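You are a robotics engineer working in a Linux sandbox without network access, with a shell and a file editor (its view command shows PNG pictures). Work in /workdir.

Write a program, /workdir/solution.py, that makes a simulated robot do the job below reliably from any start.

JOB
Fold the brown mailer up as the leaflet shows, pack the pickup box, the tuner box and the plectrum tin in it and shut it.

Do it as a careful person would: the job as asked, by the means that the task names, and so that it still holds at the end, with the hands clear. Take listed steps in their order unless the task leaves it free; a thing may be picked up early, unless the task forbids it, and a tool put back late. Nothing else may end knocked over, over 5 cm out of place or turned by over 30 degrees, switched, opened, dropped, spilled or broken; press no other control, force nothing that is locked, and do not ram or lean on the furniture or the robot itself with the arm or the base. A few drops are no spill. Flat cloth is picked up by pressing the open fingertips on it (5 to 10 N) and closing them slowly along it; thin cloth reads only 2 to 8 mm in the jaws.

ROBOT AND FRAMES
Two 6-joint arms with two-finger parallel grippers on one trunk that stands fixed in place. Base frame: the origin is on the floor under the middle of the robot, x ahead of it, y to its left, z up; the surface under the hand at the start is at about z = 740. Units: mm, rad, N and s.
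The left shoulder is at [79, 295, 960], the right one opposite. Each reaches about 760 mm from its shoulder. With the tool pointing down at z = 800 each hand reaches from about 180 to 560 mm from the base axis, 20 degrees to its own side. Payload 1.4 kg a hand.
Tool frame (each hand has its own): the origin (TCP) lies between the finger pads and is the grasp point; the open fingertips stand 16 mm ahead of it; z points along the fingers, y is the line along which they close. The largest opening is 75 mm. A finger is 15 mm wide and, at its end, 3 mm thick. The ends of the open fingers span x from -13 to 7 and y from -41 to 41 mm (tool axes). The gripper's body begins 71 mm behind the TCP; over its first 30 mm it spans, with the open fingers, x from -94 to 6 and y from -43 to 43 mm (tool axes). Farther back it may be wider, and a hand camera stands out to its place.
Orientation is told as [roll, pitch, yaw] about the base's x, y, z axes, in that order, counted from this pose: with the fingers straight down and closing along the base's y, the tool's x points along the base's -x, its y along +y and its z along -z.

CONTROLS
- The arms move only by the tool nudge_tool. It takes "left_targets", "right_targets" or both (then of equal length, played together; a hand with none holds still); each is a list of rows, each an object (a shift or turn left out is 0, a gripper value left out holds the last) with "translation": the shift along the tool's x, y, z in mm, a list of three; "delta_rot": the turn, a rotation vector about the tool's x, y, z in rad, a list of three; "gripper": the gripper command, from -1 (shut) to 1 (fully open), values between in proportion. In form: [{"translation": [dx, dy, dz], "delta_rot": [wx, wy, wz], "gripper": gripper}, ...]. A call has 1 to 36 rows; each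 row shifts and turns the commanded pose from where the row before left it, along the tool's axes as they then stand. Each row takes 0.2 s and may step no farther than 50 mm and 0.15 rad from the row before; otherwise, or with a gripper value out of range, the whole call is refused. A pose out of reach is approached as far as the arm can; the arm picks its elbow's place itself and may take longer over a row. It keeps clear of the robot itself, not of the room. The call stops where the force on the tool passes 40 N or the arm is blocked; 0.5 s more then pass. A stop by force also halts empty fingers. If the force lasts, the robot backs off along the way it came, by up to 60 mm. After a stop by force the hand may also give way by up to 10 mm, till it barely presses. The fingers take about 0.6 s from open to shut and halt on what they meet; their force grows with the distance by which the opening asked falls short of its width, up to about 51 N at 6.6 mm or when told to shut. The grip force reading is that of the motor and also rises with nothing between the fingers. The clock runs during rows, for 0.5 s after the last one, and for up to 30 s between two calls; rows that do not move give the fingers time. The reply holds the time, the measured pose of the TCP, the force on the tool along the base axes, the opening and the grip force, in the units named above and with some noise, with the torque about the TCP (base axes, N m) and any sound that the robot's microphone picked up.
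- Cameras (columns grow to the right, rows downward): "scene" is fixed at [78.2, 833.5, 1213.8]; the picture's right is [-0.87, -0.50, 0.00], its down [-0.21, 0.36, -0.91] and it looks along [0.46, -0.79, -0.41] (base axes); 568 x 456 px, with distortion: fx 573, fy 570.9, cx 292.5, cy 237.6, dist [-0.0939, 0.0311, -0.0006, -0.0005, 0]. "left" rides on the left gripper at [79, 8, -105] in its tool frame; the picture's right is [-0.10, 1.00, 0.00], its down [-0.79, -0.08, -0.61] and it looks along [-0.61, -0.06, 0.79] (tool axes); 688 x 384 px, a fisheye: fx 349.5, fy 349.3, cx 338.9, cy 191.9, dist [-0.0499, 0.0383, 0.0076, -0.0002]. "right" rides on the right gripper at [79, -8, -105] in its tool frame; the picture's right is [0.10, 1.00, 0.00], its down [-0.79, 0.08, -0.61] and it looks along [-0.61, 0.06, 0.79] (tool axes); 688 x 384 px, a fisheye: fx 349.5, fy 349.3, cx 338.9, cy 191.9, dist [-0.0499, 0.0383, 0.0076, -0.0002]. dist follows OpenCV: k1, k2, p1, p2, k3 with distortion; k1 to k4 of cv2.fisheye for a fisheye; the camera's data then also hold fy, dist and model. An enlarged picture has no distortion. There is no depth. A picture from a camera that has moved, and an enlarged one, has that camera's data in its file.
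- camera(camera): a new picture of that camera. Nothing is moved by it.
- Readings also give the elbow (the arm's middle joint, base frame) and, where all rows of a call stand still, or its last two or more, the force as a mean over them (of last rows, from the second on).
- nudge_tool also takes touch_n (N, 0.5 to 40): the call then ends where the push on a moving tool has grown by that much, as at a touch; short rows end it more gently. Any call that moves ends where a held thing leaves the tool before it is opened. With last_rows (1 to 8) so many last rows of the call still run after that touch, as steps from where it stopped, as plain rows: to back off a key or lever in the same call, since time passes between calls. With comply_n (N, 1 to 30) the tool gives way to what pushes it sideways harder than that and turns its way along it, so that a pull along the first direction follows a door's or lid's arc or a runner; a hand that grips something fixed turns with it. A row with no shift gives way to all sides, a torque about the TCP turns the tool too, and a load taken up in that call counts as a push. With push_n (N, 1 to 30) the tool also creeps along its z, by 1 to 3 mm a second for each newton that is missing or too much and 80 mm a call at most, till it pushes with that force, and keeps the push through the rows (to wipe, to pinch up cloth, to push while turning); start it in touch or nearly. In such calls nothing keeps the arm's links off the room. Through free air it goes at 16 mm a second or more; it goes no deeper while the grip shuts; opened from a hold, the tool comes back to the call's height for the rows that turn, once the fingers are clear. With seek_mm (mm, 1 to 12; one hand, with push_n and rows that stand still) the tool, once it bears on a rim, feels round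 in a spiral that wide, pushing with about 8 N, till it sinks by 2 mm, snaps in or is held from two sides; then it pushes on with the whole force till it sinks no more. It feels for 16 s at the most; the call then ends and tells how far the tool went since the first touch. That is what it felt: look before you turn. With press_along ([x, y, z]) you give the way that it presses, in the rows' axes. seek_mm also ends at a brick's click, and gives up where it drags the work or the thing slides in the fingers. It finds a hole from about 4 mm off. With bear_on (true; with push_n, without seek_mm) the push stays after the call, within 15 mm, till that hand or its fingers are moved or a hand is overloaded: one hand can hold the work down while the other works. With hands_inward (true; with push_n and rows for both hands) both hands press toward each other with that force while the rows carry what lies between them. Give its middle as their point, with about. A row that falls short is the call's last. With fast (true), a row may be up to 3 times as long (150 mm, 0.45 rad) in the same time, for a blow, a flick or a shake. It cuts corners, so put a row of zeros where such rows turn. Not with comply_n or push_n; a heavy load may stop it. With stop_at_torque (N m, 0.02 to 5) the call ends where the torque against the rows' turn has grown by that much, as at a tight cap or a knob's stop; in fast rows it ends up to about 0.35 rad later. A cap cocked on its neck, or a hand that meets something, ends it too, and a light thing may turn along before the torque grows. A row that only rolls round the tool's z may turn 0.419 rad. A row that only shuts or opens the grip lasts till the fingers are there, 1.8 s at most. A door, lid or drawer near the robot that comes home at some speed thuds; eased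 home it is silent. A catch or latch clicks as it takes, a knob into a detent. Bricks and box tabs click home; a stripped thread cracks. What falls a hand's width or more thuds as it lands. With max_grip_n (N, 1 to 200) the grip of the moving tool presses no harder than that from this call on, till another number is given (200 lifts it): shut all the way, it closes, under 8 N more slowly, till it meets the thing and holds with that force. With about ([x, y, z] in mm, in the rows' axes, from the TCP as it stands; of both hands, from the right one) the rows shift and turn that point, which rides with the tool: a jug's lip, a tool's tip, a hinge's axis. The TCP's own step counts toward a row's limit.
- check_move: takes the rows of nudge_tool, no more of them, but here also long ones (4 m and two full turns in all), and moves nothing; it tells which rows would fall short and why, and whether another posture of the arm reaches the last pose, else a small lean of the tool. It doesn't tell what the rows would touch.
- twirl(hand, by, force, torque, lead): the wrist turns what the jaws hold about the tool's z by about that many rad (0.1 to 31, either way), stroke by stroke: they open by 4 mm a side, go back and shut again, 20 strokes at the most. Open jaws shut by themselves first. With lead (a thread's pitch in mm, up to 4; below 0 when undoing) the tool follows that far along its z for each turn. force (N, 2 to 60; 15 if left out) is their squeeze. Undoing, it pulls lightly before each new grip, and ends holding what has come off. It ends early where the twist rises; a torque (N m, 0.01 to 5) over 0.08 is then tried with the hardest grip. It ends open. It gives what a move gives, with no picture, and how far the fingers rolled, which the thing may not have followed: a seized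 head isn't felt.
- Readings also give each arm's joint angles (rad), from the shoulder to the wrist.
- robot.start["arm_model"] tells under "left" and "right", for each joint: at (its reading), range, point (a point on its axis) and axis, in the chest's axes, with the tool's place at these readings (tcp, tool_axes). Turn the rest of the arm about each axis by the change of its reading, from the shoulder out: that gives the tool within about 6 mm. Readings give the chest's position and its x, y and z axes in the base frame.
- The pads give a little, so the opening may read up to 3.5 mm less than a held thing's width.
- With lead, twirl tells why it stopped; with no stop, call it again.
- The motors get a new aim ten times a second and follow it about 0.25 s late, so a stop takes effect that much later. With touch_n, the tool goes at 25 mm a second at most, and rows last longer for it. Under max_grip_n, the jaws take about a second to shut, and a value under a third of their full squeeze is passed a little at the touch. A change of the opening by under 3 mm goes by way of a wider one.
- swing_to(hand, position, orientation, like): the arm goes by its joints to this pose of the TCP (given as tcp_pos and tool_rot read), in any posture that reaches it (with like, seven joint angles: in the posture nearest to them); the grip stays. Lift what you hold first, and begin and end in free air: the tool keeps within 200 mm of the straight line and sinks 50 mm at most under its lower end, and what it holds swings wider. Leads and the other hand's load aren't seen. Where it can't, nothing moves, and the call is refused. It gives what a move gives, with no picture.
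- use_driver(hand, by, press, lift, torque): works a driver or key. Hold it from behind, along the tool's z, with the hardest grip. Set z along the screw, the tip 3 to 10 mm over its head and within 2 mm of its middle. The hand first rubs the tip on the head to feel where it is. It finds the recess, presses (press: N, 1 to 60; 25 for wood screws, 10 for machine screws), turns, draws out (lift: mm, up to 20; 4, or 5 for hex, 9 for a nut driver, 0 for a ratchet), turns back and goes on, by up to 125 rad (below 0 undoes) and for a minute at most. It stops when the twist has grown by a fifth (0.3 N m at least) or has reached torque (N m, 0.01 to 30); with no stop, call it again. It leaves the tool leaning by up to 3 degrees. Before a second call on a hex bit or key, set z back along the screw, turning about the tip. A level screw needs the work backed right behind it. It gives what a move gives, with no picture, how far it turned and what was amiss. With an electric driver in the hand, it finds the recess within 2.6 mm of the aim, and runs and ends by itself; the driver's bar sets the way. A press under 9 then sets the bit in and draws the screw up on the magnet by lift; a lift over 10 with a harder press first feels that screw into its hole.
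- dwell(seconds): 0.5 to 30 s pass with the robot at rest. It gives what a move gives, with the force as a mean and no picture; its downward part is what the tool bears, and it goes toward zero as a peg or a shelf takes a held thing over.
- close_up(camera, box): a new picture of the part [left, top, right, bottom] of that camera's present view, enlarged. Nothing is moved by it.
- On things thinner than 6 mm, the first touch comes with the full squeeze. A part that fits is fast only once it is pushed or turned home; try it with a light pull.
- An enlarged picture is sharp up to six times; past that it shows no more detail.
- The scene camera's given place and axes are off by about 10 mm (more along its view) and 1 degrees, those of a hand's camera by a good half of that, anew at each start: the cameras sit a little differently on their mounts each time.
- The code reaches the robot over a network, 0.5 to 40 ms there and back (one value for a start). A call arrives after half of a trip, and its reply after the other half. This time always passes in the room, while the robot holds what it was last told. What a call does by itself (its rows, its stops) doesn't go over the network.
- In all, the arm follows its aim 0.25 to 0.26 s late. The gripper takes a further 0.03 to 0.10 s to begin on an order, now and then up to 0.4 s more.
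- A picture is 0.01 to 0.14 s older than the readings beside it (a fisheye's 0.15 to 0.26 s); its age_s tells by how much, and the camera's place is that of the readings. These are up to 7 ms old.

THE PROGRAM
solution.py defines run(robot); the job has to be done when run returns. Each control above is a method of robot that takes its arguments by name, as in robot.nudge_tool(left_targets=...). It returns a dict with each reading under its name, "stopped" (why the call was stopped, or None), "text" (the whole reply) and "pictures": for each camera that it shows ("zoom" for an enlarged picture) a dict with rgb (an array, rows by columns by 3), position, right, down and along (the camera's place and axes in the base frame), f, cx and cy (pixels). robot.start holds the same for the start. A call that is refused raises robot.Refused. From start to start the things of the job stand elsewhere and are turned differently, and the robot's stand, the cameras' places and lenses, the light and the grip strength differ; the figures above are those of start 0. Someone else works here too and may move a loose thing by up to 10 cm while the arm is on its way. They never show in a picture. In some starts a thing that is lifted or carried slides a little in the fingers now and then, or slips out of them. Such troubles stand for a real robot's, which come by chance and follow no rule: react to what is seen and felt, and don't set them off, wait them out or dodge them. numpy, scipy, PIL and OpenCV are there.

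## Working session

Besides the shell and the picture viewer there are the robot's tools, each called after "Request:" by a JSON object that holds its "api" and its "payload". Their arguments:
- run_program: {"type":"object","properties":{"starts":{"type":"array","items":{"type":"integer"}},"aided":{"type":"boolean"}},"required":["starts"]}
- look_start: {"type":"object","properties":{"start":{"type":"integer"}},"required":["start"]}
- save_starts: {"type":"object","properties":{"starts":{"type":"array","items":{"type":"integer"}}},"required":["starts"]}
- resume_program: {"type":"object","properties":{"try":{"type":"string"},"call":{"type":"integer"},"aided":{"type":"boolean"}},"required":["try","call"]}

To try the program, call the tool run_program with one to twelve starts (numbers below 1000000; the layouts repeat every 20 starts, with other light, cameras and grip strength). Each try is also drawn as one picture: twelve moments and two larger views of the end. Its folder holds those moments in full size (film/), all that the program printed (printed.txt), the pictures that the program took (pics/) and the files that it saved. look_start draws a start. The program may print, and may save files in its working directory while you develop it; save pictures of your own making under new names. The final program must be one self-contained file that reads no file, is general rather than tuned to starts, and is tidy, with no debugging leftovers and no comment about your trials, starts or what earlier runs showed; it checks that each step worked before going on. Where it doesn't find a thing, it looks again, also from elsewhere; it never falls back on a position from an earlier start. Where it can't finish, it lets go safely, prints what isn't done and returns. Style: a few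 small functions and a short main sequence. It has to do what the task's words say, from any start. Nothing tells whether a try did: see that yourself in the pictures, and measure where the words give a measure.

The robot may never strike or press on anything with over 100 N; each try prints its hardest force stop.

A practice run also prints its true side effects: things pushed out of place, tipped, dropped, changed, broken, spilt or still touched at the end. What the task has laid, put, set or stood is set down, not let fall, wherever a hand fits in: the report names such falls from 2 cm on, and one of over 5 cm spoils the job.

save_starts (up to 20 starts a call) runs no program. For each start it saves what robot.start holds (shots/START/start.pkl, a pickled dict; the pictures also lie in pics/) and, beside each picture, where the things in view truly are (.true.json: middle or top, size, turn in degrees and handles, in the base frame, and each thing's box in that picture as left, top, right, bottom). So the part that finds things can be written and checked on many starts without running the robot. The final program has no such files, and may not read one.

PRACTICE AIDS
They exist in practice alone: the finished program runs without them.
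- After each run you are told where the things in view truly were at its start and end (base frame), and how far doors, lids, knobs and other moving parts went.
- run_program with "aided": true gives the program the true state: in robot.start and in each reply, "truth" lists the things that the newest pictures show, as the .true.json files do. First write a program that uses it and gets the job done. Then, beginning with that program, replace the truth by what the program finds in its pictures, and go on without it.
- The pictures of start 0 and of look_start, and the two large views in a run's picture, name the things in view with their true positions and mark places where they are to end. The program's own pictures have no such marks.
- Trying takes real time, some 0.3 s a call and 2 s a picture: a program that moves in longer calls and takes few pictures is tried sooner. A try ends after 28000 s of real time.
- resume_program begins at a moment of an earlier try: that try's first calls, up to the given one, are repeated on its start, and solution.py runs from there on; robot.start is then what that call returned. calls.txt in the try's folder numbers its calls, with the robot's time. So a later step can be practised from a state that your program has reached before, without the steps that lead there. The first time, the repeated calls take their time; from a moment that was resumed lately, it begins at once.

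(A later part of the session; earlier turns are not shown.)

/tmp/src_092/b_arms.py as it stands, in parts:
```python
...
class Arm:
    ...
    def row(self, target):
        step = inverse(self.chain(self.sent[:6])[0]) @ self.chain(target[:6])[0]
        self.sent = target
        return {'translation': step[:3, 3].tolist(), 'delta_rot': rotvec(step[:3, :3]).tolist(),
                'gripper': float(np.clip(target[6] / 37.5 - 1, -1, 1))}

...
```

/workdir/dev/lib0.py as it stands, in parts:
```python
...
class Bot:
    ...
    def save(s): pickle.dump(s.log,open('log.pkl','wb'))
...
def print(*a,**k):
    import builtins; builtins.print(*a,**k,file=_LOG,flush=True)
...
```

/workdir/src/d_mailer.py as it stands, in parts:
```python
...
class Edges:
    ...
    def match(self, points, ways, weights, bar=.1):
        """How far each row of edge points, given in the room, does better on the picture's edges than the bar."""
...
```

```bash
cd /workdir; sed -n '/== shutting the lid 0/,$p' runs/094_start1001/log.txt | cut -c1-200 | head -90
```

```text
== shutting the lid 0 1000.0
[474]hold l:-0,86,61 e1,3,-2 F-1,4,23 w14 r:-88,-168,172 e-0,1,2 F1,-1,-0 w75 bm@384,-21,741,1,0 pb@396,-20,752,180,0 tb@397,-21,769,0,0 pt@393,-19,786,3,0 lwt=94 liw=86
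[475]bear l:-0,86,61 e1,3,-2 F-1,4,23 w14 r:-88,-168,172 e-0,1,2 F-1,0,1 w75 
[476] l:-0,86,61 e1,3,-2 F-1,4,23 w14 r:-85,-170,171 e-0,0,1 F0,0,-0 w75 pt@393,-20,786,3,0
[478]look [388.  -29.5  -0.3] q30 | err [-0.9 -1.4 -0.5]
   FAR 1 right [ 470.  -185.6  982. ] 2.2 [-0.   0.6  1.2  1.5  0.4 -1.5]
[480]gripped l:-1,90,61 e1,2,-2 F-1,3,22 w14 r:74,-47,190 e-2,-1,-2 F1,-1,-0 w2 l=-8
[481]c84 l:-1,89,61 e2,2,-2 F-1,4,24 w14 r:58,-49,190 e-3,-3,-1 F0,-1,1 w2 tf=22 l=-4
[482]c84 l:-1,89,61 e2,2,-2 F-1,3,23 w14 r:50,-49,183 e-1,-3,-0 F-1,-1,3 w2 pb@396,-21,752,180,0 tf=53
[483]c78 l:-1,89,61 e2,2,-2 F-1,3,23 w14 r:56,-49,173 e-0,-3,1 F-1,-1,2 w2 tf=89 l=-10 rwt=89
[484]c100 l:-1,89,61 e2,2,-2 F-1,4,24 w14 r:19,-48,176 e0,-2,1 F1,-2,-0 w2 bm@384,-22,742,1,0 tb@397,-21,770,0,0 tf=61 l=11
[485]c115 l:-1,89,61 e2,2,-2 F-1,1,22 w14 r:-5,-48,171 e1,-2,4 F0,-1,1 w2 bm@383,-22,741,0,0 pb@395,-21,752,179,0 tb@396,-21,769,-1,0 tf=52 l=18 bw=91
[486]c126 l:-1,89,61 e2,2,-2 F-1,5,23 w14 r:-21,-48,164 e1,-2,5 F2,-1,2 w2 bm@383,-22,742,0,0 tb@396,-21,770,-1,0 tf=44 l=28
   FAR 2 right [358.1 -89.8 898. ] 9.9 [ 0.4  0.3  2.9 -1.5  0.8 -1.3]
[487]c118 l:-1,89,61 e2,2,-2 F-2,3,21 w14 r:-9,-49,170 e2,-3,5 F-0,-0,0 w2 bm@383,-22,741,0,0 tb@396,-21,769,-1,0 tf=50 l=21
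[488]c109 l:-1,89,61 e2,2,-2 F-2,3,22 w14 r:6,-48,177 e1,-2,2 F3,-2,-1 w2 bm@383,-22,742,0,0 tb@396,-21,770,-1,0 l=12
[489]let go l:-1,89,62 e2,2,-2 F-1,4,23 w14 r:-24,-114,189 e-0,0,0 F1,1,-1 w44 bm@383,-22,741,0,0 tb@396,-21,769,-1,0 l=11
[490] l:-1,89,62 e2,2,-2 F-2,3,22 w14 r:-84,-171,171 e-1,-0,1 F-1,-0,1 w75 tf=44
[492]look [387.5 -29.5  -1. ] q27 l=10 f=42 | err [-0.3 -0.4 -0.2]
[493]above l:-1,89,62 e2,2,-2 F-1,2,23 w14 r:34,-3,214 e-0,-3,2 F2,1,1 w75 tb@396,-22,769,-1,0
[494]v114,54 l:-1,89,62 e2,2,-2 F-1,3,22 w14 r:5,1,171 e1,1,-1 F1,-0,2 w75 tf=64 l=20
[495]v131,68 l:-1,89,62 e2,2,-2 F-2,4,22 w14 r:-19,0,133 e2,0,-1 F1,-0,2 w75 tf=76 l=38
[496]v136,80 l:-1,89,62 e2,2,-2 F-1,3,23 w14 r:-22,-1,118 e-0,-1,-0 F-0,-1,2 w75 tf=81 l=45
[497]v136,95 l:-1,89,62 e2,2,-2 F-2,2,23 w14 r:-17,-1,109 e-1,-1,-2 F-1,-0,2 w70 tf=95
[498]v136,108 l:-1,89,62 e2,2,-2 F-0,3,22 w14 r:-8,-1,106 e4,-1,-0 F-1,-0,2 w62 tf=112 l=43
[499]v138,115 l:-1,89,62 e2,2,-2 F-2,2,23 w14 r:-7,-1,103 e4,-1,1 F-3,-1,-0 w58 tf=115
[500] l:-1,89,62 e2,2,-2 F-2,4,22 w14 r:-21,-56,194 e16,1,1 F-1,0,-1 w74 tf=62 l=23 bw=89
TROUBLE INJECT A
[502] l:-1,90,60 e-1,1,-1 F-1,-1,2 w28 r:-21,-56,194 e16,1,1 F-1,-0,-0 w74 bm@383,-23,741,0,0 pb@396,-22,752,179,0 pt@393,-21,786,3,0
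[512]look [388.5 -30.5  -0.3] q30 l=20 f=63 | err [ 0.7 -0.4  0.5]
== shutting the lid 1 1064.7
[514]hold l:-1,86,61 e1,3,-2 F-1,5,24 w14 r:-84,-168,171 e1,2,1 F1,0,1 w74 bm@384,-26,741,0,0 pb@396,-25,752,179,0 tb@397,-25,769,-1,0 pt@394,-24,786,3,0
[515]bear l:-1,86,62 e1,3,-2 F-2,4,24 w14 r:-84,-168,171 e1,2,1 F-0,0,0 w74 
[518]look [388.  -33.5  -0.7] q28 f=90 | err [-0.8 -0.4  0.1]
[519] l:-1,88,62 e1,2,-2 F-2,4,24 w14 r:-3,-46,168 e-0,-0,3 F0,-0,-1 w60 tb@397,-26,769,-1,0
[520]gripped l:-1,88,62 e1,2,-2 F-1,4,24 w14 r:-1,-46,168 e1,0,4 F-1,-1,-0 w2 pt@394,-24,786,2,0 tf=47
[521]c110 l:-1,88,62 e1,2,-2 F-1,4,23 w14 r:6,-47,172 e3,-1,-0 F-1,-0,-4 w2 bm@384,-26,742,0,0 pb@396,-26,752,179,0 tb@397,-26,770,-1,0 pt@393,-24,786,2,0 l=19
[522]c80 l:-1,88,62 e1,2,-2 F-3,4,23 w14 r:63,-47,181 e3,-1,-5 F-5,1,-0 w2 bm@384,-27,742,0,0 tb@397,-26,769,-1,0 tf=51 l=-10
[523]c66 l:-1,88,62 e1,2,-2 F-3,4,23 w14 r:87,-48,173 e4,-2,-5 F-4,-1,1 w2 tb@397,-26,770,-1,0 tf=66 l=-24
[524]c78 l:-1,88,62 e1,2,-2 F-3,4,23 w14 r:62,-49,171 e6,-2,-0 F-0,1,2 w2 bm@384,-27,741,0,0 tb@397,-26,769,-1,0 pt@393,-25,786,2,0 tf=90 l=-11
[525]c100 l:-1,88,62 e1,2,-2 F-2,5,24 w14 r:21,-45,175 e2,1,-1 F2,-0,-0 w2 tf=61 l=12
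[526]c115 l:-1,88,62 e1,2,-2 F-1,5,24 w14 r:-6,-45,167 e1,1,-1 F4,-0,-2 w2 tf=45 l=27
[527]c126 l:-1,88,62 e1,2,-2 F-2,6,24 w14 r:-21,-46,159 e1,0,1 F0,1,-1 w2 pt@394,-25,786,2,0 tf=38 l=32
   FAR 2 right [357.8 -93.7 898. ] 10.0 [ 0.4  0.3  2.9 -1.5  0.8 -1.3]
[528]c118 l:-0,88,62 e1,1,-2 F-2,4,22 w14 r:-7,-48,167 e4,-2,2 F0,-0,-1 w2 tb@396,-26,769,-1,0 pt@393,-25,786,2,0 tf=47 l=23
[529]c109 l:-0,88,62 e1,1,-2 F-1,5,24 w14 r:9,-47,174 e4,-1,0 F1,1,-2 w2 bm@383,-27,741,0,0 tb@396,-27,769,-1,0 tf=49 l=14
[530]let go l:-0,87,61 e2,1,-2 F-2,4,25 w14 r:-22,-114,185 e2,0,-3 F-1,2,1 w44 bw=91 l=6
[533]look [387.  -35.5  -1. ] q29 l=9 f=45 | err [-0.8 -1.4 -0.2]
[534]above l:0,89,61 e2,1,-2 F-1,4,24 w14 r:36,0,215 e1,0,2 F-4,-1,-0 w75 bm@384,-27,741,0,0 pb@396,-27,752,179,0
[535]v114,54 l:0,89,61 e2,1,-2 F-1,4,24 w14 r:5,-1,169 e1,-1,-2 F1,0,2 w75 bm@384,-28,741,0,0 tf=74 l=15
[536]v131,68 l:0,89,62 e2,1,-2 F-0,4,23 w14 r:-15,-1,134 e6,-1,-0 F1,1,2 w75 pt@393,-26,786,2,0 tf=88 l=29
[537]v136,80 l:0,89,62 e2,1,-2 F-1,3,22 w14 r:-8,-0,123 e13,-0,5 F2,-0,0 w75 tf=63 l=21
[538]v136,95 l:0,89,62 e2,1,-2 F-1,5,23 w14 r:3,-0,117 e18,-0,6 F1,-1,2 w72 l=14 tf=61
[539]v136,108 l:0,89,62 e2,1,-2 F-1,4,23 w14 r:9,-0,114 e21,-1,7 F4,2,0 w61 tf=64
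[540]v138,115 l:0,89,62 e2,1,-2 F0,4,22 w14 r:12,-0,112 e22,-0,9 F0,1,1 w56 l=17 tf=66
[541]v141,119 l:0,89,62 e2,1,-2 F-2,5,23 w14 r:11,-1,109 e23,-1,11 F-1,-3,2 w54 bm@383,-28,741,0,0 l=19 tf=68
[542]v147,119 l:0,89,61 e2,1,-2 F-1,3,24 w14 r:7,-2,105 e21,-2,14 F1,-3,5 w53 pb@396,-27,752,178,0 l=24
[543]v155,119 l:0,89,62 e2,1,-2 F-2,4,23 w14 r:6,-2,101 e20,-2,20 F-2,-6,8 w53 l=28
[544]off flap l:0,89,62 e2,1,-2 F-1,4,22 w14 r:-1,0,95 e21,0,14 F1,-1,5 w66 bm@383,-28,741,-1,0 tf=65
[545]pressed l:0,89,62 e2,1,-2 F-1,3,23 w14 r:0,2,95 e34,2,24 F-2,-2,13 w74 l=22 tf=69
   [546] left the tool
[547]off l:-1,84,61 e0,-4,-3 F-1,1,21 w14 r:-35,-3,165 e2,-3,-4 F1,-1,-2 w74 bm@367,-33,741,-10,0 pb@379,-34,752,169,0 tb@379,-34,769,-11,0 pt@376,-32,786,-8,0 tf=53 l=19
[549] l:-4,103,67 e-3,-0,-4 F-2,-1,0 w12 r:-35,-3,165 e2,-3,-4 F-0,-0,-1 w74 bm@367,-33,742,-10,0
[550] l:-4,144,99 e-2,1,-6 F-4,-1,1 w12 r:-35,-3,165 e2,-3,-4 F-0,-1,-2 w74 pb@378,-34,752,169,0
[551] l:-4,144,99 e-2,0,-5 F-0,-0,-0 w12 r:-61,-60,223 e-1,0,-2 F1,1,1 w74 bm@365,-33,741,-11,0 pb@376,-34,752,168,0 tb@377,-35,769,-12,0 pt@374,-33,786,-9,0 l=8
[552] l:-89,169,166 e-1,0,-4 F-1,0,-0 w75 r:-85,-171,170 e-2,0,-0 F1,-0,0 w74 riw=92
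[556]look [368.5 -40.5 -12. ] q30 f=49 rw=100 | err [-1.  -0.9 -0.2]
== shutting the lid 2 1135.6
[558]hold l:-3,86,61 e-1,3,-2 F-3,5,24 w14 r:-33,-176,169 e-2,-1,-1 F1,1,-1 w74 bm@364,-36,741,-11,0 pb@376,-37,752,168,0 tb@377,-38,769,-12,0 pt@374,-35,786,-9,0
[559]bear l:-3,86,62 e-1,2,-2 F-3,5,23 w14 r:-34,-176,169 e-3,-0,-1 F0,1,1 w74 
[560] l:-3,85,62 e-1,2,-2 F-2,6,23 w14 r:-47,-184,169 e-0,-0,-1 F1,1,-1 w74 pt@374,-36,786,-9,0
[562]look [368. -43. -12.] q29 lw=106 | err [-0.6 -0.3 -0.2]
[563] l:-3,88,62 e-1,2,-2 F-1,4,23 w14 r:22,-46,182 e-1,-0,1 F-1,-1,0 w60 pb@376,-38,752,168,0 rwt=88
   FAR 2 right [ 315.4 -191.   947.1] 3.1 [-0.  -0.8  3.  -0.2  0.6 -1.3]
[564]gripped l:-3,88,62 e-1,2,-2 F-1,4,23 w14 r:22,-46,179 e-1,-0,-1 F0,-0,-1 w2 tf=50
[565]c84 l:-3,88,62 e-1,2,-2 F-1,4,23 w14 r:51,-47,183 e-1,-1,-3 F-4,1,-1 w2 l=-7
[566]c84 l:-3,88,62 e-1,2,-2 F-1,4,23 w14 r:50,-47,182 e-0,-1,-2 F1,3,-2 w2 bm@364,-37,741,-11,0 tf=54
[567]c78 l:-3,88,62 e-1,2,-2 F-1,4,23 w14 r:58,-47,174 e1,-1,0 F-1,1,-1 w2 bm@365,-37,742,-10,0 pb@377,-38,752,168,0 tb@377,-38,770,-12,0 pt@374,-36,786,-8,0 tf=87 l=-14
   FAR 1 right [ 403.6 -112.4  912.7] 9.5 [ 0.4  0.3  2.9 -1.5  1.  -1.3]
[568]c100 l:-3,87,62 e-1,2,-2 F-1,5,24 w14 r:19,-46,176 e0,0,0 F2,-3,2 w2 bm@365,-37,741,-10,0 tb@377,-39,769,-12,0 tf=62 l=7
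[569]c115 l:-3,89,62 e-1,4,-2 F-3,7,23 w14 r:6,-41,176 e4,-2,8 F-0,-6,5 w2 bm@365,-37,744,-11,1 pb@376,-38,754,168,1 tb@377,-38,772,-12,1 pt@374,-35,788,-9,1 tf=55 l=14
   FAR 2 right [343.3 -99.6 909.7] 13.3 [ 0.5  0.2  3.  -1.4  1.1 -1.2]
[570]c126 l:-3,91,62 e-1,6,-2 F-2,8,24 w14 r:2,-34,178 e9,-5,19 F-1,-12,8 w2 bm@364,-36,747,-11,4 pb@376,-37,757,167,4 tb@377,-36,775,-12,4 pt@374,-33,791,-9,4 tf=59
   FAR 3 right [326.5 -96.  898. ] 27.9 [ 0.6  0.3  3.  -1.5  1.2 -1.2]
[571]c118 l:-2,89,61 e-1,4,-2 F-1,4,24 w14 r:7,-41,177 e8,-4,10 F-1,-3,-1 w2 bm@364,-36,744,-11,1 pb@375,-37,754,167,1 tb@376,-37,772,-13,1 pt@373,-35,788,-10,1 tf=56
   FAR 2 right [338.7 -98.6 907.4] 16.4 [ 0.6  0.2  3.  -1.4  1.1 -1.2]
[572]c109 l:-2,87,62 e-0,2,-2 F-2,6,24 w14 r:9,-47,176 e4,-1,2 F1,2,-2 w2 bm@363,-36,741,-12,0 pb@375,-38,752,167,0 tb@376,-38,769,-13,0 pt@373,-36,786,-10,0 tf=50
[573]let go l:-2,87,62 e-0,2,-2 F-1,6,23 w14 r:-20,-114,194 e-1,1,-1 F0,1,1 w44 bm@363,-37,741,-12,0 l=3 tf=53
   FAR 3 right [ 312.4 -162.5  931.5] 19.8 [ 0.2 -0.7  3.  -0.3  0.7 -1.3]
[574] l:-2,87,62 e-0,2,-2 F-1,5,23 w14 r:-46,-184,170 e0,-0,0 F1,0,1 w75 tb@376,-39,769,-13,0
```

```bash
cd /workdir; for s in 310000 865006 976007 421002; do echo "--- $s"; grep -n -B4 -A8 'INJECT A' runs/094_start$s/log.txt | cut -c1-200 | head -14; done
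```

```text
--- 310000
334-[538]v136,95 l:-3,88,60 e0,2,-4 F1,3,22 w14 r:-18,-3,110 e-2,-3,-1 F1,3,3 w72 tf=94
335-[539]v136,108 l:-3,88,60 e0,2,-4 F-0,2,21 w14 r:-11,-3,107 e1,-3,1 F0,1,2 w61 tf=110
336-[540]v138,115 l:-3,87,60 e0,1,-4 F0,3,22 w14 r:-11,-3,104 e1,-3,1 F-1,-1,2 w57 tf=115
337-[541] l:-3,87,60 e0,1,-4 F-1,3,22 w14 r:-26,-60,190 e11,-3,-2 F1,3,0 w75 tf=58 l=22
338:TROUBLE INJECT A
339-[543] l:-7,86,61 e-4,-1,1 F-3,-1,0 w28 r:-26,-60,190 e11,-3,-3 F0,2,-0 w75 pb@398,102,752,176,0 tb@394,97,769,176,0
340-[553]look [383.  96.  -4.] q32 l=23 f=56 rw=102 | err [ 0.1 -0.5  0.3] rt:76 ri:103
341-== shutting the lid 1 1224.8
342-[555]hold l:-3,85,61 e-2,2,-3 F2,5,21 w13 r:-77,-177,169 e-4,-0,-1 F1,-0,-0 w75 bm@384,96,741,-4,0 pb@399,100,752,176,0 tb@395,95,769,176,0 pt@396,93,786,-4,0
343-[556]bear l:-3,85,60 e-2,2,-3 F-1,5,22 w13 r:-77,-177,169 e-4,-0,-1 F1,0,-0 w75 
344-[559]look [384.5  93.   -5. ] q30 l=26 rw=106 | err [ 0.8 -2.4 -0.7] rt:76 ri:103
345-[560] l:-7,88,60 e-2,2,-3 F-0,4,21 w13 r:-4,-50,166 e3,-4,3 F0,-1,-0 w60 bm@384,95,741,-4,0
346-[561]gripped l:-7,88,60 e-2,2,-3 F1,4,22 w13 r:-6,-45,168 e1,1,5 F-0,-2,1 w2 tf=46
--- 865006
268-[458]v136,95 l:-8,86,60 e-2,-1,-4 F-1,4,21 w14 r:-19,-1,107 e-3,-1,-3 F-2,-1,3 w70 tf=93
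269-[459]v136,108 l:-8,86,60 e-2,-1,-4 F0,2,22 w14 r:-11,-1,104 e2,-1,-2 F-1,1,2 w61 tf=111
270-[460]v138,115 l:-8,86,60 e-2,-1,-4 F-0,2,22 w14 r:-10,-1,101 e1,-1,-1 F-1,-0,2 w56 pb@406,51,752,-2,0 pt@403,48,786,-1,0 tf=115
271-[461] l:-8,86,60 e-3,-1,-4 F0,3,20 w14 r:-24,-57,193 e13,-0,-0 F-2,-1,-1 w74 tf=61 l=25
272:TROUBLE INJECT A
273-[463] l:-13,82,60 e-5,-4,0 F-1,0,-1 w28 r:-24,-57,192 e13,-0,-0 F0,0,0 w74 bm@392,51,741,-1,0 pb@405,51,752,-2,0 tb@403,53,769,179,0 pt@402,48,786,0,0
274-[473]look [390.5  50.5  -1. ] q29 l=26 f=59 | err [ 0.1 -1.7 -0.1]
275-== shutting the lid 1 1020.5
276-[475]hold l:-2,86,60 e0,3,-4 F1,4,22 w13 r:-82,-171,166 e-2,-0,-4 F1,-0,1 w74 bm@392,49,741,-1,0 pb@406,50,752,-2,0 tb@403,52,769,179,0 pt@402,47,786,0,0
277-[476]bear l:-2,86,60 e-0,3,-3 F0,3,21 w13 r:-82,-171,166 e-2,-0,-4 F-0,-0,0 w74 
278-[479]look [392.   48.5  -1.3] q28 | err [ 1.6 -1.6 -0.4] lt:94
279-   FAR 2 right [ 332.  -105.8  919.7] 2.9 [ 0.3  0.1  3.  -1.3  0.8 -1.4]
280-[481]gripped l:-4,88,60 e-0,3,-3 F-1,2,21 w13 r:-8,-45,167 e1,1,6 F-1,-1,0 w2 pb@405,50,752,-2,0 tf=45
--- 976007
311-[523]v136,95 l:-4,88,60 e-1,1,-4 F1,2,21 w14 r:-21,-4,107 e-4,-4,-4 F-2,-1,1 w70 tf=90 l=48
312-[524]v136,108 l:-4,88,60 e-1,1,-4 F0,1,21 w14 r:-14,-4,103 e-1,-4,-4 F1,3,4 w61 tf=107
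313-[525]v138,115 l:-4,88,60 e-1,1,-4 F0,2,22 w14 r:-11,-4,100 e1,-4,-2 F-2,0,2 w56 tf=115
314-[526] l:-4,88,60 e-1,1,-4 F1,2,22 w14 r:-26,-59,192 e11,-2,-1 F-1,0,-0 w74 tf=59 l=25
315:TROUBLE INJECT A
316-[538]look [378.   24.5  -3.7] q33 l=26 f=58 lw=103 | err [ 1.3 -1.2  0.8] lt:94 li:86
317-== shutting the lid 1 1134.9
318-[540]hold l:-4,84,59 e-2,1,-4 F0,4,23 w14 r:-75,-176,169 e-1,-2,-1 F0,1,-0 w74 bm@390,20,741,-3,0 pb@405,22,752,177,0 tb@403,19,769,177,0 pt@403,18,786,177,0 liw=85
319-[541]bear l:-4,84,60 e-2,1,-4 F-0,4,22 w14 r:-75,-176,169 e-1,-2,-1 F0,-0,1 w74 
320-[544]look [378.   20.   -3.7] q32 | err [ 0.3 -0.8 -0.2] lt:94 li:85
321-   FAR 6 right [ 310.2 -131.6  918.9] 24.1 [ 0.3 -0.4  3.  -0.7  0.7 -1.5]
322-[546]gripped l:-4,88,60 e-2,1,-4 F1,3,23 w14 r:-8,-46,165 e2,0,4 F-0,-2,1 w2 bm@389,20,741,-3,0 tb@403,18,769,177,0 tf=42
323-[547]c110 l:-4,88,60 e-2,1,-4 F0,4,22 w14 r:4,-47,170 e1,-1,-2 F-2,0,-1 w2 tf=44 l=19
--- 421002
306-[499]v136,95 l:-5,86,61 e-2,1,-3 F-0,4,22 w13 r:-19,-2,108 e-3,-2,-3 F1,1,2 w70 tf=93
307-[500]v136,108 l:-5,86,61 e-1,1,-3 F-1,3,22 w13 r:-12,-2,105 e1,-2,-2 F-3,-2,2 w62 tf=108
308-[501]v138,115 l:-5,86,61 e-1,1,-3 F-0,2,22 w13 r:-11,-2,101 e1,-2,-1 F-5,-3,2 w57 tf=115
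309-[502] l:-5,86,61 e-1,1,-3 F-1,4,22 w13 r:-23,-56,195 e14,1,2 F0,1,-0 w74 tf=59 l=10
310:TROUBLE INJECT A
311-[514]look [382.5  89.   -0.3] q31 f=63 lw=102 | err [ 0.6 -1.7 -0.9]
312-== shutting the lid 2 1088.1
313-[516]hold l:-3,86,61 e-1,3,-3 F-2,4,23 w14 r:-81,-169,171 e1,0,1 F-0,0,1 w74 bm@378,87,741,0,0 pb@391,91,752,-1,0 tb@393,87,769,0,0 pt@388,86,786,2,0
314-[517]bear l:-3,86,61 e-1,3,-3 F-2,4,23 w14 r:-81,-169,171 e1,0,1 F0,-0,0 w74 
315-[520]look [384.5  87.5  -0.7] q29 | err [ 2.6 -0.2 -1.2]
316-[521] l:-5,87,61 e-1,2,-3 F-1,3,22 w14 r:16,-47,179 e-1,-1,4 F-0,-1,1 w60 tb@393,86,769,0,0
317-[522]gripped l:-5,87,61 e-1,2,-3 F-2,4,23 w14 r:17,-47,174 e-0,-1,-1 F-1,-2,0 w2 tf=57
318-[523]c84 l:-5,87,61 e-1,2,-3 F-1,3,21 w14 r:52,-48,178 e3,-2,-4 F-2,-2,-1 w2 tf=61 l=-8
```

```bash
cd /workdir; cat src/c_model.py; grep -n "class Crease" -A32 src/*.py | head -60; grep -n "def leaning" -A12 src/*.py; grep -n "class Hand" -A22 src/e_fold.py; cat dev/off.py; cat dev/recal.py
```

```text
# ---------------------------------------------------------------- the mailer

def mirrored(half):
    return half + [(u, -v) for u, v in half[::-1]]


def mailer_panels():
    """Each panel of the flat blank: what it hangs on, a point of its crease, the way it runs from there, and its outline."""
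    ear = [(54.5, 84.5), (54.5, 128), (58.5, 132), (101, 132), (115.5, 109), (117, 84.5)]
    panels = {'floor': (None, None, None, mirrored([(-51.5, 88), (51.5, 88)])),
              'front': ('floor', (-51.5, 0), (-1, 0), mirrored([(-119, 85), (-51.5, 85)])),
              'back': ('floor', (51.5, 0), (1, 0), mirrored([(51.5, 85), (119.3, 85)])),
              'lid': ('back', (119.3, 0), (1, 0), mirrored([(119.3, 77.1), (218.9, 77.1)])),
              'flap': ('lid', (218.9, 0), (1, 0), mirrored([(218.9, 72.3), (263, 72.3), (275, 66), (280.5, 55)]))}
    halves = {'front ear': ('front', 84.5, [(-u, v) for u, v in ear]), 'back ear': ('back', 84.5, ear),
              'outer': ('floor', 88, [(-52.5, 88), (-52.5, 156), (52.5, 156), (52.5, 88)]),
              'top': ('{} outer', 156, [(-50, 156), (-50, 163), (50, 163), (50, 156)]),
              'inner': ('{} top', 163, [(-48.3, 163), (-45.5, 229), (45.5, 229), (48.3, 163)]),
              'wing': ('lid', 77.1, [(122, 77.1), (127.5, 97), (140.5, 115), (163, 135.5), (191, 135.5), (211, 77.1)])}
    for side, name in NAME.items():
        for part, (parent, v, outline) in halves.items():
            panels[f'{name} {part}'] = parent.format(name), (0, side * v), (0, side), [(u, side * v) for u, v in outline]
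    return panels


PANELS = mailer_panels()
PARENTS = [list(PANELS).index(parent or 'floor') for parent, *_ in PANELS.values()]


def folded(angles):
    """For each row of the panels' angles, the moves that take the panels from the flat blank to their places."""
    moves = np.tile(np.eye(4, dtype='f4'), (*angles.shape, 1, 1))
    for k, (parent, point, way, _) in enumerate(PANELS.values()):
        if parent:
            R = Rotation.from_rotvec(np.outer(angles[:, k], (way[1], -way[0], 0)), degrees=True).as_matrix()
            moves[:, k, :3, :3], moves[:, k, :3, 3] = R, (np.eye(3) - R) @ (*point, CARD / 2)
            moves[:, k] = moves[:, PARENTS[k]] @ moves[:, k]
    return moves


src/e_fold.py:25:class Crease:
src/e_fold.py-26-    """A hinge in the box's axes: its middle, the way that its panel runs when unfolded, and the way that it rises."""
src/e_fold.py-27-
src/e_fold.py-28-    def __init__(self, middle, flat, rising=(0, 0, 1)):
src/e_fold.py-29-        self.middle, self.flat, self.rising = vec(*middle), vec(*flat), vec(*rising)
src/e_fold.py-30-
src/e_fold.py-31-    def along(self, angle):
src/e_fold.py-32-        return self.flat * cos(angle) + self.rising * sin(angle)
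src/e_fold.py-33-
src/e_fold.py-34-    def at(self, angle, reach, v=0, behind=CARD / 2):
src/e_fold.py-35-        """A point on the panel's outer face, shifted by v to the left."""
src/e_fold.py-36-        return self.middle + reach * self.along(angle) - behind * self.along(angle + 90) + (0, v, 0)
src/e_fold.py-37-
src/e_fold.py-38-    def force(self, angle, onward):
src/e_fold.py-39-        return onward * self.along(angle + 90)
src/e_fold.py-40-
src/e_fold.py-41-    def turned(self, box, angle):
src/e_fold.py-42-        """The move of the room that turns the panel by an angle."""
src/e_fold.py-43-        return box @ hinge(self.middle, np.cross(self.flat, self.rising), angle) @ inverse(box)
src/e_fold.py-44-
src/e_fold.py-45-
src/e_fold.py-46-FRONT, BACK = Crease((-51.5, 0, 1.5), (-1, 0, 0)), Crease((51.5, 0, 1.5), (1, 0, 0))
src/e_fold.py-47-
src/e_fold.py-48-
src/e_fold.py-49-class Hand:
src/e_fold.py-50-    """A hand that works on the box with one point of its fingers, in the box's axes."""
src/e_fold.py-51-
src/e_fold.py-52-    def __init__(self, rig, side, box, R, point=TIP):
src/e_fold.py-53-        self.rig, self.side, self.box, self.R, self.point = rig, side, box, R, vec(*point)
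src/e_fold.py-54-
src/e_fold.py-55-    def at(self, place, force=FREE, R=None):
src/e_fold.py-56-        return self.box @ tool(vec(*place), self.R if R is None else R, self.point), self.box[:3, :3] @ force
src/e_fold.py-57-
src/e_fold.py:6:def leaning(side, inward=0, ahead=0, camera=(-1, 0, 0)):
src/e_fold.py-7-    """Tool axes (box axes) for a hand on one side, its fingers slanting inward and toward the lid."""
src/e_fold.py-8-    return pointing(vec(np.tan(np.radians(ahead)), -side * np.tan(np.radians(inward)), -1), vec(*camera) * (1, side, 1))
src/e_fold.py-9-
src/e_fold.py-10-
src/e_fold.py-11-def lowest_tip(R, opening):
src/e_fold.py-12-    """The corner of the fingertips that is nearest to the table."""
src/e_fold.py-13-    corners = vec(*[(x, y * (opening / 2 + 2), 16) for x in (-7, 3) for y in (-1, 1)])
src/e_fold.py-14-    heights = corners @ R[2]
src/e_fold.py-15-    return corners[heights < heights.min() + .5].mean(0)
src/e_fold.py-16-
src/e_fold.py-17-
src/e_fold.py-18-def lowest_pad(R, opening):
49:class Hand:
50-    """A hand that works on the box with one point of its fingers, in the box's axes."""
51-
52-    def __init__(self, rig, side, box, R, point=TIP):
53-        self.rig, self.side, self.box, self.R, self.point = rig, side, box, R, vec(*point)
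54-
55-    def at(self, place, force=FREE, R=None):
56-        return self.box @ tool(vec(*place), self.R if R is None else R, self.point), self.box[:3, :3] @ force
57-
58-    def go(self, *path, **options):
59-        return self.rig.go(self.side, *path, **options)
60-
61-    @property
62-    def place(self):
63-        return apply(inverse(self.box) @ self.rig[self.side].pose, self.point)
64-
65-
66-def hold_down(rig, side, box, place, inward=25, ahead=0, opening=0, force=21, brace=FREE, entry=None):
67-    """Press the fingertips on the card, so that the other hand can work on it; gives the way out again.
68-
69-    With an entry the hand comes down at that u, leaning away from the lid, whose top edge its wrist would meet.
70-    """
71-    R = leaning(side, inward, ahead, (0, 1, 0))
"""offline helpers: exec(open('dev/off.py').read())"""
import pickle,glob,os,sys,numpy as np
for f in sorted(glob.glob('/workdir/src/[a-y]_*.py')): exec(compile(open(f).read(),f,'exec'))
np.set_printoptions(precision=2,suppress=True,linewidth=200)
def note(*a): pass
def far(*a): pass
def peek(*a): pass
S={'fake':1}
def start(i): return pickle.load(open(f'/workdir/shots/{i}/start.pkl','rb'))
ARMS={s:Arm(s,start(4)) for s in (1,-1)}
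def margin(s,T,near=None):
    a=ARMS[s]; q=a.at if near is None else near
    for k in (.33,.66,1): q,miss=a.joints_for(blend(a.home,T,k),q)
    m=np.minimum(q-a.range[0],a.range[1]-q)
    return (f'{m.min():.2f}j{m.argmin()}' if miss<1 else f'  x{min(miss,99):2.0f} '),q
"""recalibrate from the pics of an unaided run"""
from looks import *
def recal(d):
    n=int(d.split('start')[1]); f=f'/workdir/shots/{n}/start.pkl'; st=pickle.load(open(f if os.path.exists(f) else f'/workdir/shots/{n%20}/start.pkl','rb'))
    rb=Stub(); rb.start=st; rig=Rig(rb); mount={s:inverse(a.chain(a.joints)[0])@View(st['pictures'][a.name]).given for s,a in rig.arms.items()}
    F=sorted(glob.glob(d+'/pics/*t.png'))[2:]
    def view(f):
        a=rig[1 if 'left' in os.path.basename(f) else -1]; p=json.load(open(f[:-3]+'json')); p['rgb']=np.array(Image.open(f).convert('RGB'))
        T=View(p).given@inverse(mount[a.side]); q=a.at
        for k in (.33,.66,1): q=a.solve(blend(a.home,T,k),q,a.range+[[-.05],[.05]])[0]
        a.joints=q; a.width=75; return View(p,a)
    sights=[(v,sight_blank(v)) for v in map(view,F[:2])]; box=sights[0][0].pose@inverse(sights[0][1]); box=adjust(rig,sights,box)[0]
    sights+=[s for s in [(v,sight_blank(v,box)) for v in map(view,F[2:16])] if s[1] is not None]
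    middle = grid(np.arange(-45, 110, 5), np.arange(-70, 70, 5), CARD)
    for side in NAME: rig[side].card=np.nanmedian([[v.sample(im,middle,seen) for im in (v.warmth,v.redness)] for v,seen in sights if v.arm.side==side],(0,2,3))
    box,m=adjust(rig,sights,box); return rig,view,F,m
```

```bash
cd /workdir; cat > dev/t8.py <<'E'
import re,glob,sys
for f in sorted(glob.glob('runs/0[89]*_start*/log.txt')):
    if int(f[5:8])<int(sys.argv[1]): continue
    st={};row=[]
    for ln in open(f):
        if ']look' not in ln:
            for k,v in re.findall(r' (l|tf|bw)=(-?\d+)',ln): st[k]=int(v)
        m=re.match(r'\[\d+\](above|v\d+,\d+|pressed|off) .*r:(-?\d+),(-?\d+),(-?\d+) e(-?\d+),(-?\d+),(-?\d+)',ln)
        if m and 'l' in st:
            if m[1]=='above': row=[]
            if m[1] in('above','v114,54','v131,68','v136,80','v136,95','v138,115','v147,119'): row.append(f"{st['l']+st['bw']:3d},{st['tf']:3d} e{m[5]:>2}")
            if m[1]=='pressed' and row: print(f[5:-8].replace('start','').ljust(11),' | '.join(row),'->',st['l'],st['tf']); row=[]
E
python3 dev/t8.py 86
```

```text
087_60      100, 45 e 3 | 110, 67 e-1 | 128, 77 e 0 | 136, 82 e-2 | 136, 93 e-3 | 136,115 e 2 | 153,109 e-2 -> 93 86
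087_62      100, 45 e 1 | 110, 66 e-1 | 127, 77 e 1 | 135, 82 e-0 | 135, 96 e-1 | 135,115 e 2 | 146,115 e 0 -> 92 88
088_116     102, 45 e 1 | 113, 63 e-2 | 130, 74 e-0 | 137, 79 e-2 | 137, 92 e-3 | 137,115 e 2 | 147,115 e-0 -> 92 88
088_2003    103, 43 e 1 | 112, 63 e-0 | 130, 75 e 0 | 137, 79 e-3 | 137, 89 e-3 | 137,115 e 1 | 149,115 e-1 -> 92 88
088_217     101, 44 e 3 | 111, 67 e-1 | 129, 77 e-0 | 136, 81 e-2 | 136, 93 e-3 | 136,115 e 1 | 150,115 e-1 -> 92 88
088_3005    102, 43 e-0 | 111, 62 e-0 | 127, 74 e 2 | 134, 80 e-1 | 134, 94 e-0 | 132,115 e 4 | 147,115 e 1 -> 92 87
088_319     104, 43 e 2 | 114, 60 e-1 | 131, 73 e 2 | 138, 78 e 0 | 140, 89 e-2 | 140,115 e 3 | 148,115 e 1 -> 92 87
088_40007   104, 41 e 2 | 116, 57 e-3 | 132, 68 e-0 | 140, 71 e-4 | 140, 83 e-6 | 142,110 e-0 | 151,115 e-1 -> 92 88
088_50009   102, 44 e-1 | 112, 67 e 1 | 131, 75 e 2 | 139, 79 e 1 | 139, 92 e-2 | 139,115 e 3 | 151,115 e 2 -> 92 88
088_60011   102, 44 e 1 | 112, 66 e-2 | 130, 76 e 0 | 138, 81 e-1 | 138, 93 e-2 | 138,115 e 2 | 151,115 e 0 -> 92 88
088_700012  101, 45 e 3 | 109, 66 e-1 | 127, 78 e 1 | 134, 83 e-2 | 134, 96 e-1 | 136,115 e-0 | 150,115 e-1 -> 92 88
088_900015  101, 44 e 3 | 112, 65 e-2 | 130, 75 e-1 | 138, 80 e-3 | 138, 94 e-3 | 138,115 e 1 | 148,115 e-1 -> 92 87
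090_6003    102, 43 e 1 | 111, 64 e-0 | 129, 75 e 1 | 135, 80 e-1 | 135, 92 e-2 | 135,115 e 4 | 148,115 e 2 -> 92 88
094_1001     97, 49 e 1 | 106, 74 e 1 | 120, 88 e 6 | 112, 63 e13 | 105, 61 e18 | 108, 66 e22 | 115, 68 e21 -> 22 69
094_1001     94, 53 e-0 |  94, 53 e 2 |  90, 53 e32 |  81, 53 e48 | 103, 61 e20 | 108, 65 e20 | 115, 65 e20 -> 22 70
094_298009  100, 45 e 2 | 110, 67 e 0 | 129, 76 e 0 | 136, 81 e-1 | 136, 93 e-3 | 136,115 e 1 | 147,115 e-1 -> 92 88
094_310000   97, 49 e-2 | 107, 74 e 1 | 123, 87 e 5 | 113, 90 e12 | 113, 99 e13 | 108,115 e17 | 117,115 e14 -> 19 78
094_310000   98, 53 e 2 | 106, 76 e 2 | 113, 69 e 6 | 109, 66 e14 | 105, 66 e16 | 105, 71 e20 | 113, 73 e19 -> 19 71
094_310000   98, 53 e 3 | 105, 74 e-1 | 111, 67 e 5 | 109, 67 e11 | 106, 67 e14 | 106, 67 e18 | 114, 70 e17 -> 20 74
094_421002  101, 46 e 2 | 112, 66 e-1 | 129, 77 e-0 | 135, 87 e 1 | 135,101 e 3 | 137,115 e 1 | 151,115 e 3 -> 96 83
094_800014   99, 44 e-1 | 115, 58 e-2 | 133, 66 e-1 | 138, 74 e-2 | 138, 86 e-2 | 141,109 e 4 | 151,114 e 3 -> 92 87
094_865006   96, 48 e 4 | 106, 72 e-1 | 119, 87 e 1 | 108, 61 e13 | 105, 61 e15 | 107, 65 e18 | 114, 67 e18 -> 21 67
094_865006   96, 50 e 2 | 105, 73 e 0 | 119, 85 e 3 | 113, 65 e11 | 106, 61 e16 | 108, 65 e20 | 114, 68 e20 -> 21 76
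094_976007   95, 49 e 1 | 106, 74 e-1 | 120, 87 e 4 | 113, 89 e10 | 108, 86 e11 | 108, 68 e20 | 113, 72 e19 -> 21 66
094_976007   97, 49 e 1 | 108, 72 e-1 | 122, 86 e 2 | 117, 95 e 7 | 113,101 e10 | 108, 65 e18 | 114, 68 e17 -> 20 68
094_976007  100, 49 e 2 | 109, 72 e-1 | 123, 82 e 0 | 127, 92 e 2 | 115,102 e 9 | 109, 65 e16 | 115, 68 e16 -> 22 71
```

```bash
cd /workdir; ls runs/092_start298009 runs/092_start298009/film; tail -30 runs/092_start298009/calls.txt | cut -c1-260; ls runs/092_start298009/pics | tail -8
```

```text
runs/092_start298009:
calls.txt
film
film.png
looks.pkl
pics
printed.txt
solution.py

runs/092_start298009/film:
00_0s.png
01_35s.png
02_61s.png
03_97s.png
04_137s.png
05_219s.png
06_289s.png
07_462s.png
08_663s.png
09_866s.png
10_961s.png
11_1075s.png
493 1031.2 s nudge_tool
494 1032.1 s nudge_tool
495 1033.0 s nudge_tool
496 1033.9 s nudge_tool
497 1035.5 s nudge_tool
498 1040.8 s nudge_tool
499 1042.0 s dwell
500 1042.0 s camera
501 1046.6 s nudge_tool
502 1048.9 s nudge_tool
503 1051.0 s nudge_tool
504 1052.1 s nudge_tool
505 1053.1 s nudge_tool
506 1054.0 s nudge_tool
507 1054.9 s nudge_tool
508 1055.8 s nudge_tool
509 1056.8 s nudge_tool
510 1058.2 s nudge_tool
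511 1060.5 s nudge_tool
512 1062.2 s nudge_tool
513 1064.3 s nudge_tool
514 1065.6 s nudge_tool
515 1066.5 s nudge_tool
516 1067.5 s nudge_tool
517 1068.6 s nudge_tool
518 1072.7 s nudge_tool
519 1073.9 s dwell
520 1073.9 s camera
521 1075.2 s dwell
522 1075.2 s camera
538_right.json
538_right.png
552_right.json
552_right.png
573_left.json
573_left.png
575_right.json
575_right.png
```

```bash
cd /workdir; sed -n '/== shutting the lid 1/,/== shutting the lid 2/p' runs/094_start532003/log.txt | cut -c1-170; echo; sed -n '/INJECT B/,$p' runs/094_start800014/log.txt | sed -E 's/ (pb|tb|pt)@[^ ]+//g; s/l:[^ ]+ e[^ ]+ F[^ ]+ w1[34] //' | cut -c1-150 | head -24; echo;  sed -n '/== shutting the lid 2/,$p' runs/094_start421002/log.txt | sed -E 's/ (pb|tb|pt)@[^ ]+//g; s/l:[^ ]+ e[^ ]+ F[^ ]+ w1[34] //' | cut -c1-150 | tail -18
```

```text
== shutting the lid 1 1160.2
[562]hold l:-2,85,60 e0,2,-3 F-1,4,24 w13 r:-74,-176,169 e-1,-0,-1 F-0,0,1 w75 bm@393,20,741,-4,0 pb@405,20,752,176,0 tb@406,20,769,176,0 pt@406,19,786,176,0
[563]bear l:-2,85,60 e0,2,-3 F1,4,24 w13 r:-74,-176,169 e-1,0,-1 F1,1,0 w75 
[566]look [387.   19.5  -4.3] q33 | err [ 0.7 -1.1 -0.2]
[566] l:-2,87,60 e0,2,-3 F1,4,22 w13 r:-73,-175,170 e3,-28,12 F-1,-1,-0 w75 
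   FAR 4 right [ 289.9 -131.8  899.4] 30.6 [ 0.5 -0.6  3.  -0.5  1.  -1.2]
   STOP None []
TROUBLE the right hand cannot reach [ 290. -132.  899.]
[568] l:-4,87,61 e-2,0,1 F-1,1,-0 w27 r:-73,-175,170 e3,-28,12 F0,-1,0 w75 bm@393,19,741,-4,0 tb@406,19,769,176,0
[578]look [385.  19.  -4.] q33 | err [-1.4 -0.7  0.2]
== shutting the lid 2 1184.1

TROUBLE INJECT B
[465]look [378.5 -25.5  -0. ] q29 l=54 f=31 | err [ 0.2 -1.4 -0.9] l:45
== shutting the lid 1 1012.4
[467]hold r:-83,-169,169 e2,-0,-1 F1,-0,0 w75 bm@385,-38,741,0,0
[468]bear r:-83,-169,169 e2,-0,-1 F0,-0,0 w75 
[471]look [380. -29.  -1.] q29 f=92 | err [ 1.6  0.1 -1.9] l:45
[472] r:-41,-46,139 e-1,0,-1 F-0,-0,1 w60
   FAR 11 right [ 288.9 -185.   898.5] 21.0 [-0.1 -0.5  3.  -0.1  0.5 -1.7]
[473]gripped r:-36,-46,148 e4,1,8 F-1,1,-0 w2 bm@385,-38,742,0,0 tf=22
[474]c110 r:4,-46,172 e2,-0,-1 F-2,3,-3 w2 bm@385,-38,741,0,0 tf=46 l=20
[475]c80 r:62,-45,183 e1,1,-2 F-4,4,-2 w2 tf=48 l=-2 bw=85
[476]c66 r:85,-45,176 e2,1,-1 F-3,1,-0 w2 tf=63 l=-16
[477]c78 r:59,-45,172 e3,1,1 F-1,2,3 w2 tf=86 l=-5
[478]c100 r:18,-45,173 e-0,1,-2 F0,4,2 w2 bm@386,-38,741,0,0 tf=56 l=18
[479]c115 r:-8,-45,164 e-1,1,-3 F1,2,-2 w2 tf=40 l=34
[480]c126 r:-24,-44,155 e-2,2,-4 F1,0,3 w2 bm@386,-38,742,0,0 tf=31 l=41
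   FAR 2 right [349.4 -89.  898. ] 10.9 [ 0.4  0.3  3.  -1.5  0.9 -1.4]
[481]c118 r:-11,-46,164 e-0,0,-2 F0,-1,-0 w2 bm@385,-38,741,0,0 tf=40 l=32
[482]c109 r:6,-46,173 e1,0,-1 F-1,0,-2 w2 tf=44 l=22
[483]let go r:-21,-113,188 e2,1,-0 F1,-0,-1 w44 bw=87 l=12
[486]look [380.  -30.5   0.3] q27 l=11 f=42 | err [ 1.6 -1.4 -0.6]
[487]above r:33,-2,214 e-1,-2,2 F-1,-0,-0 w75 
[488]v114,54 r:2,0,170 e-2,1,-1 F1,1,2 w75 tf=58 l=28
[489]v131,68 r:-22,-0,131 e-1,-0,-2 F0,1,2 w75 tf=66 l=46

[534]look [384.5  87.5  -0.7] q31 f=43 rw=99 | err [ 2.6 -0.2 -1.2]
[535]above r:37,-0,214 e2,-0,1 F-2,-2,0 w75 
[536]v114,54 r:3,-0,169 e-1,-0,-3 F1,1,1 w75 tf=66 l=21
[537]v131,68 r:-20,-1,132 e-0,-0,-2 F3,3,1 w75 tf=77 l=38
[538]v136,80 r:-20,-2,116 e1,-2,-2 F2,1,1 w75 tf=87 l=44
[539]v136,95 r:-13,-3,109 e3,-3,-2 F-1,-0,0 w70 bm@379,87,741,0,0 tf=101
[540]v136,108 r:-9,-3,106 e4,-3,-1 F-2,-2,1 w61 tf=113
[541]v138,115 r:-11,-3,101 e1,-2,-1 F-2,0,2 w56 tf=115 l=46
   [542] left the tool
[543]v141,119 r:-9,-3,99 e3,-3,2 F-1,0,3 w52 bm@379,86,741,0,0 l=54 rwt=91
[544]v147,119 r:-12,-3,92 e3,-3,2 F-4,-3,5 w52 l=60
[545]v155,119 r:-13,-3,82 e3,-3,2 F-2,2,4 w52 l=69
[546]off flap r:-24,-1,78 e-0,-1,-3 F1,0,3 w66 tf=97 l=77
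[547]pressed r:-28,-2,69 e7,-2,-2 F0,0,6 w74 l=96 tf=83
[548]off r:-34,-2,163 e2,-2,-6 F0,1,-0 w74 l=93 tf=86 bw=86
[549] l:-5,83,67 e-1,-1,3 F-1,1,1 w12 r:-35,-1,163 e2,-1,-6 F-1,-1,-1 w74 bm@379,85,741,0,0
[557]look [383.5  85.5  -0. ] q36 b=87 l=91 f=82 | err [ 0.6 -0.2 -0.6]
DONE 1159.2
```

```bash
cd /workdir; python3 - <<'E'
from PIL import Image
d='runs/092_start298009/'
ims=[Image.open(d+f).convert('RGB') for f in('pics/552_right.png','pics/573_left.png','pics/575_right.png')]
f=Image.open(d+'film.png'); print(f.size)
W=Image.new('RGB',(1376,768))
for i,im in enumerate(ims): W.paste(im,((i%2)*688,(i//2)*384))
e=Image.open('runs/094_start421002/'+sorted(x for x in __import__('os').listdir('runs/094_start421002') if x.endswith('_end.png'))[0]).convert('RGB'); e.thumbnail((688,384)); W.paste(e,(688,384))
W.save('/tmp/a.png')
E
```

```text
(1280, 1000)
```

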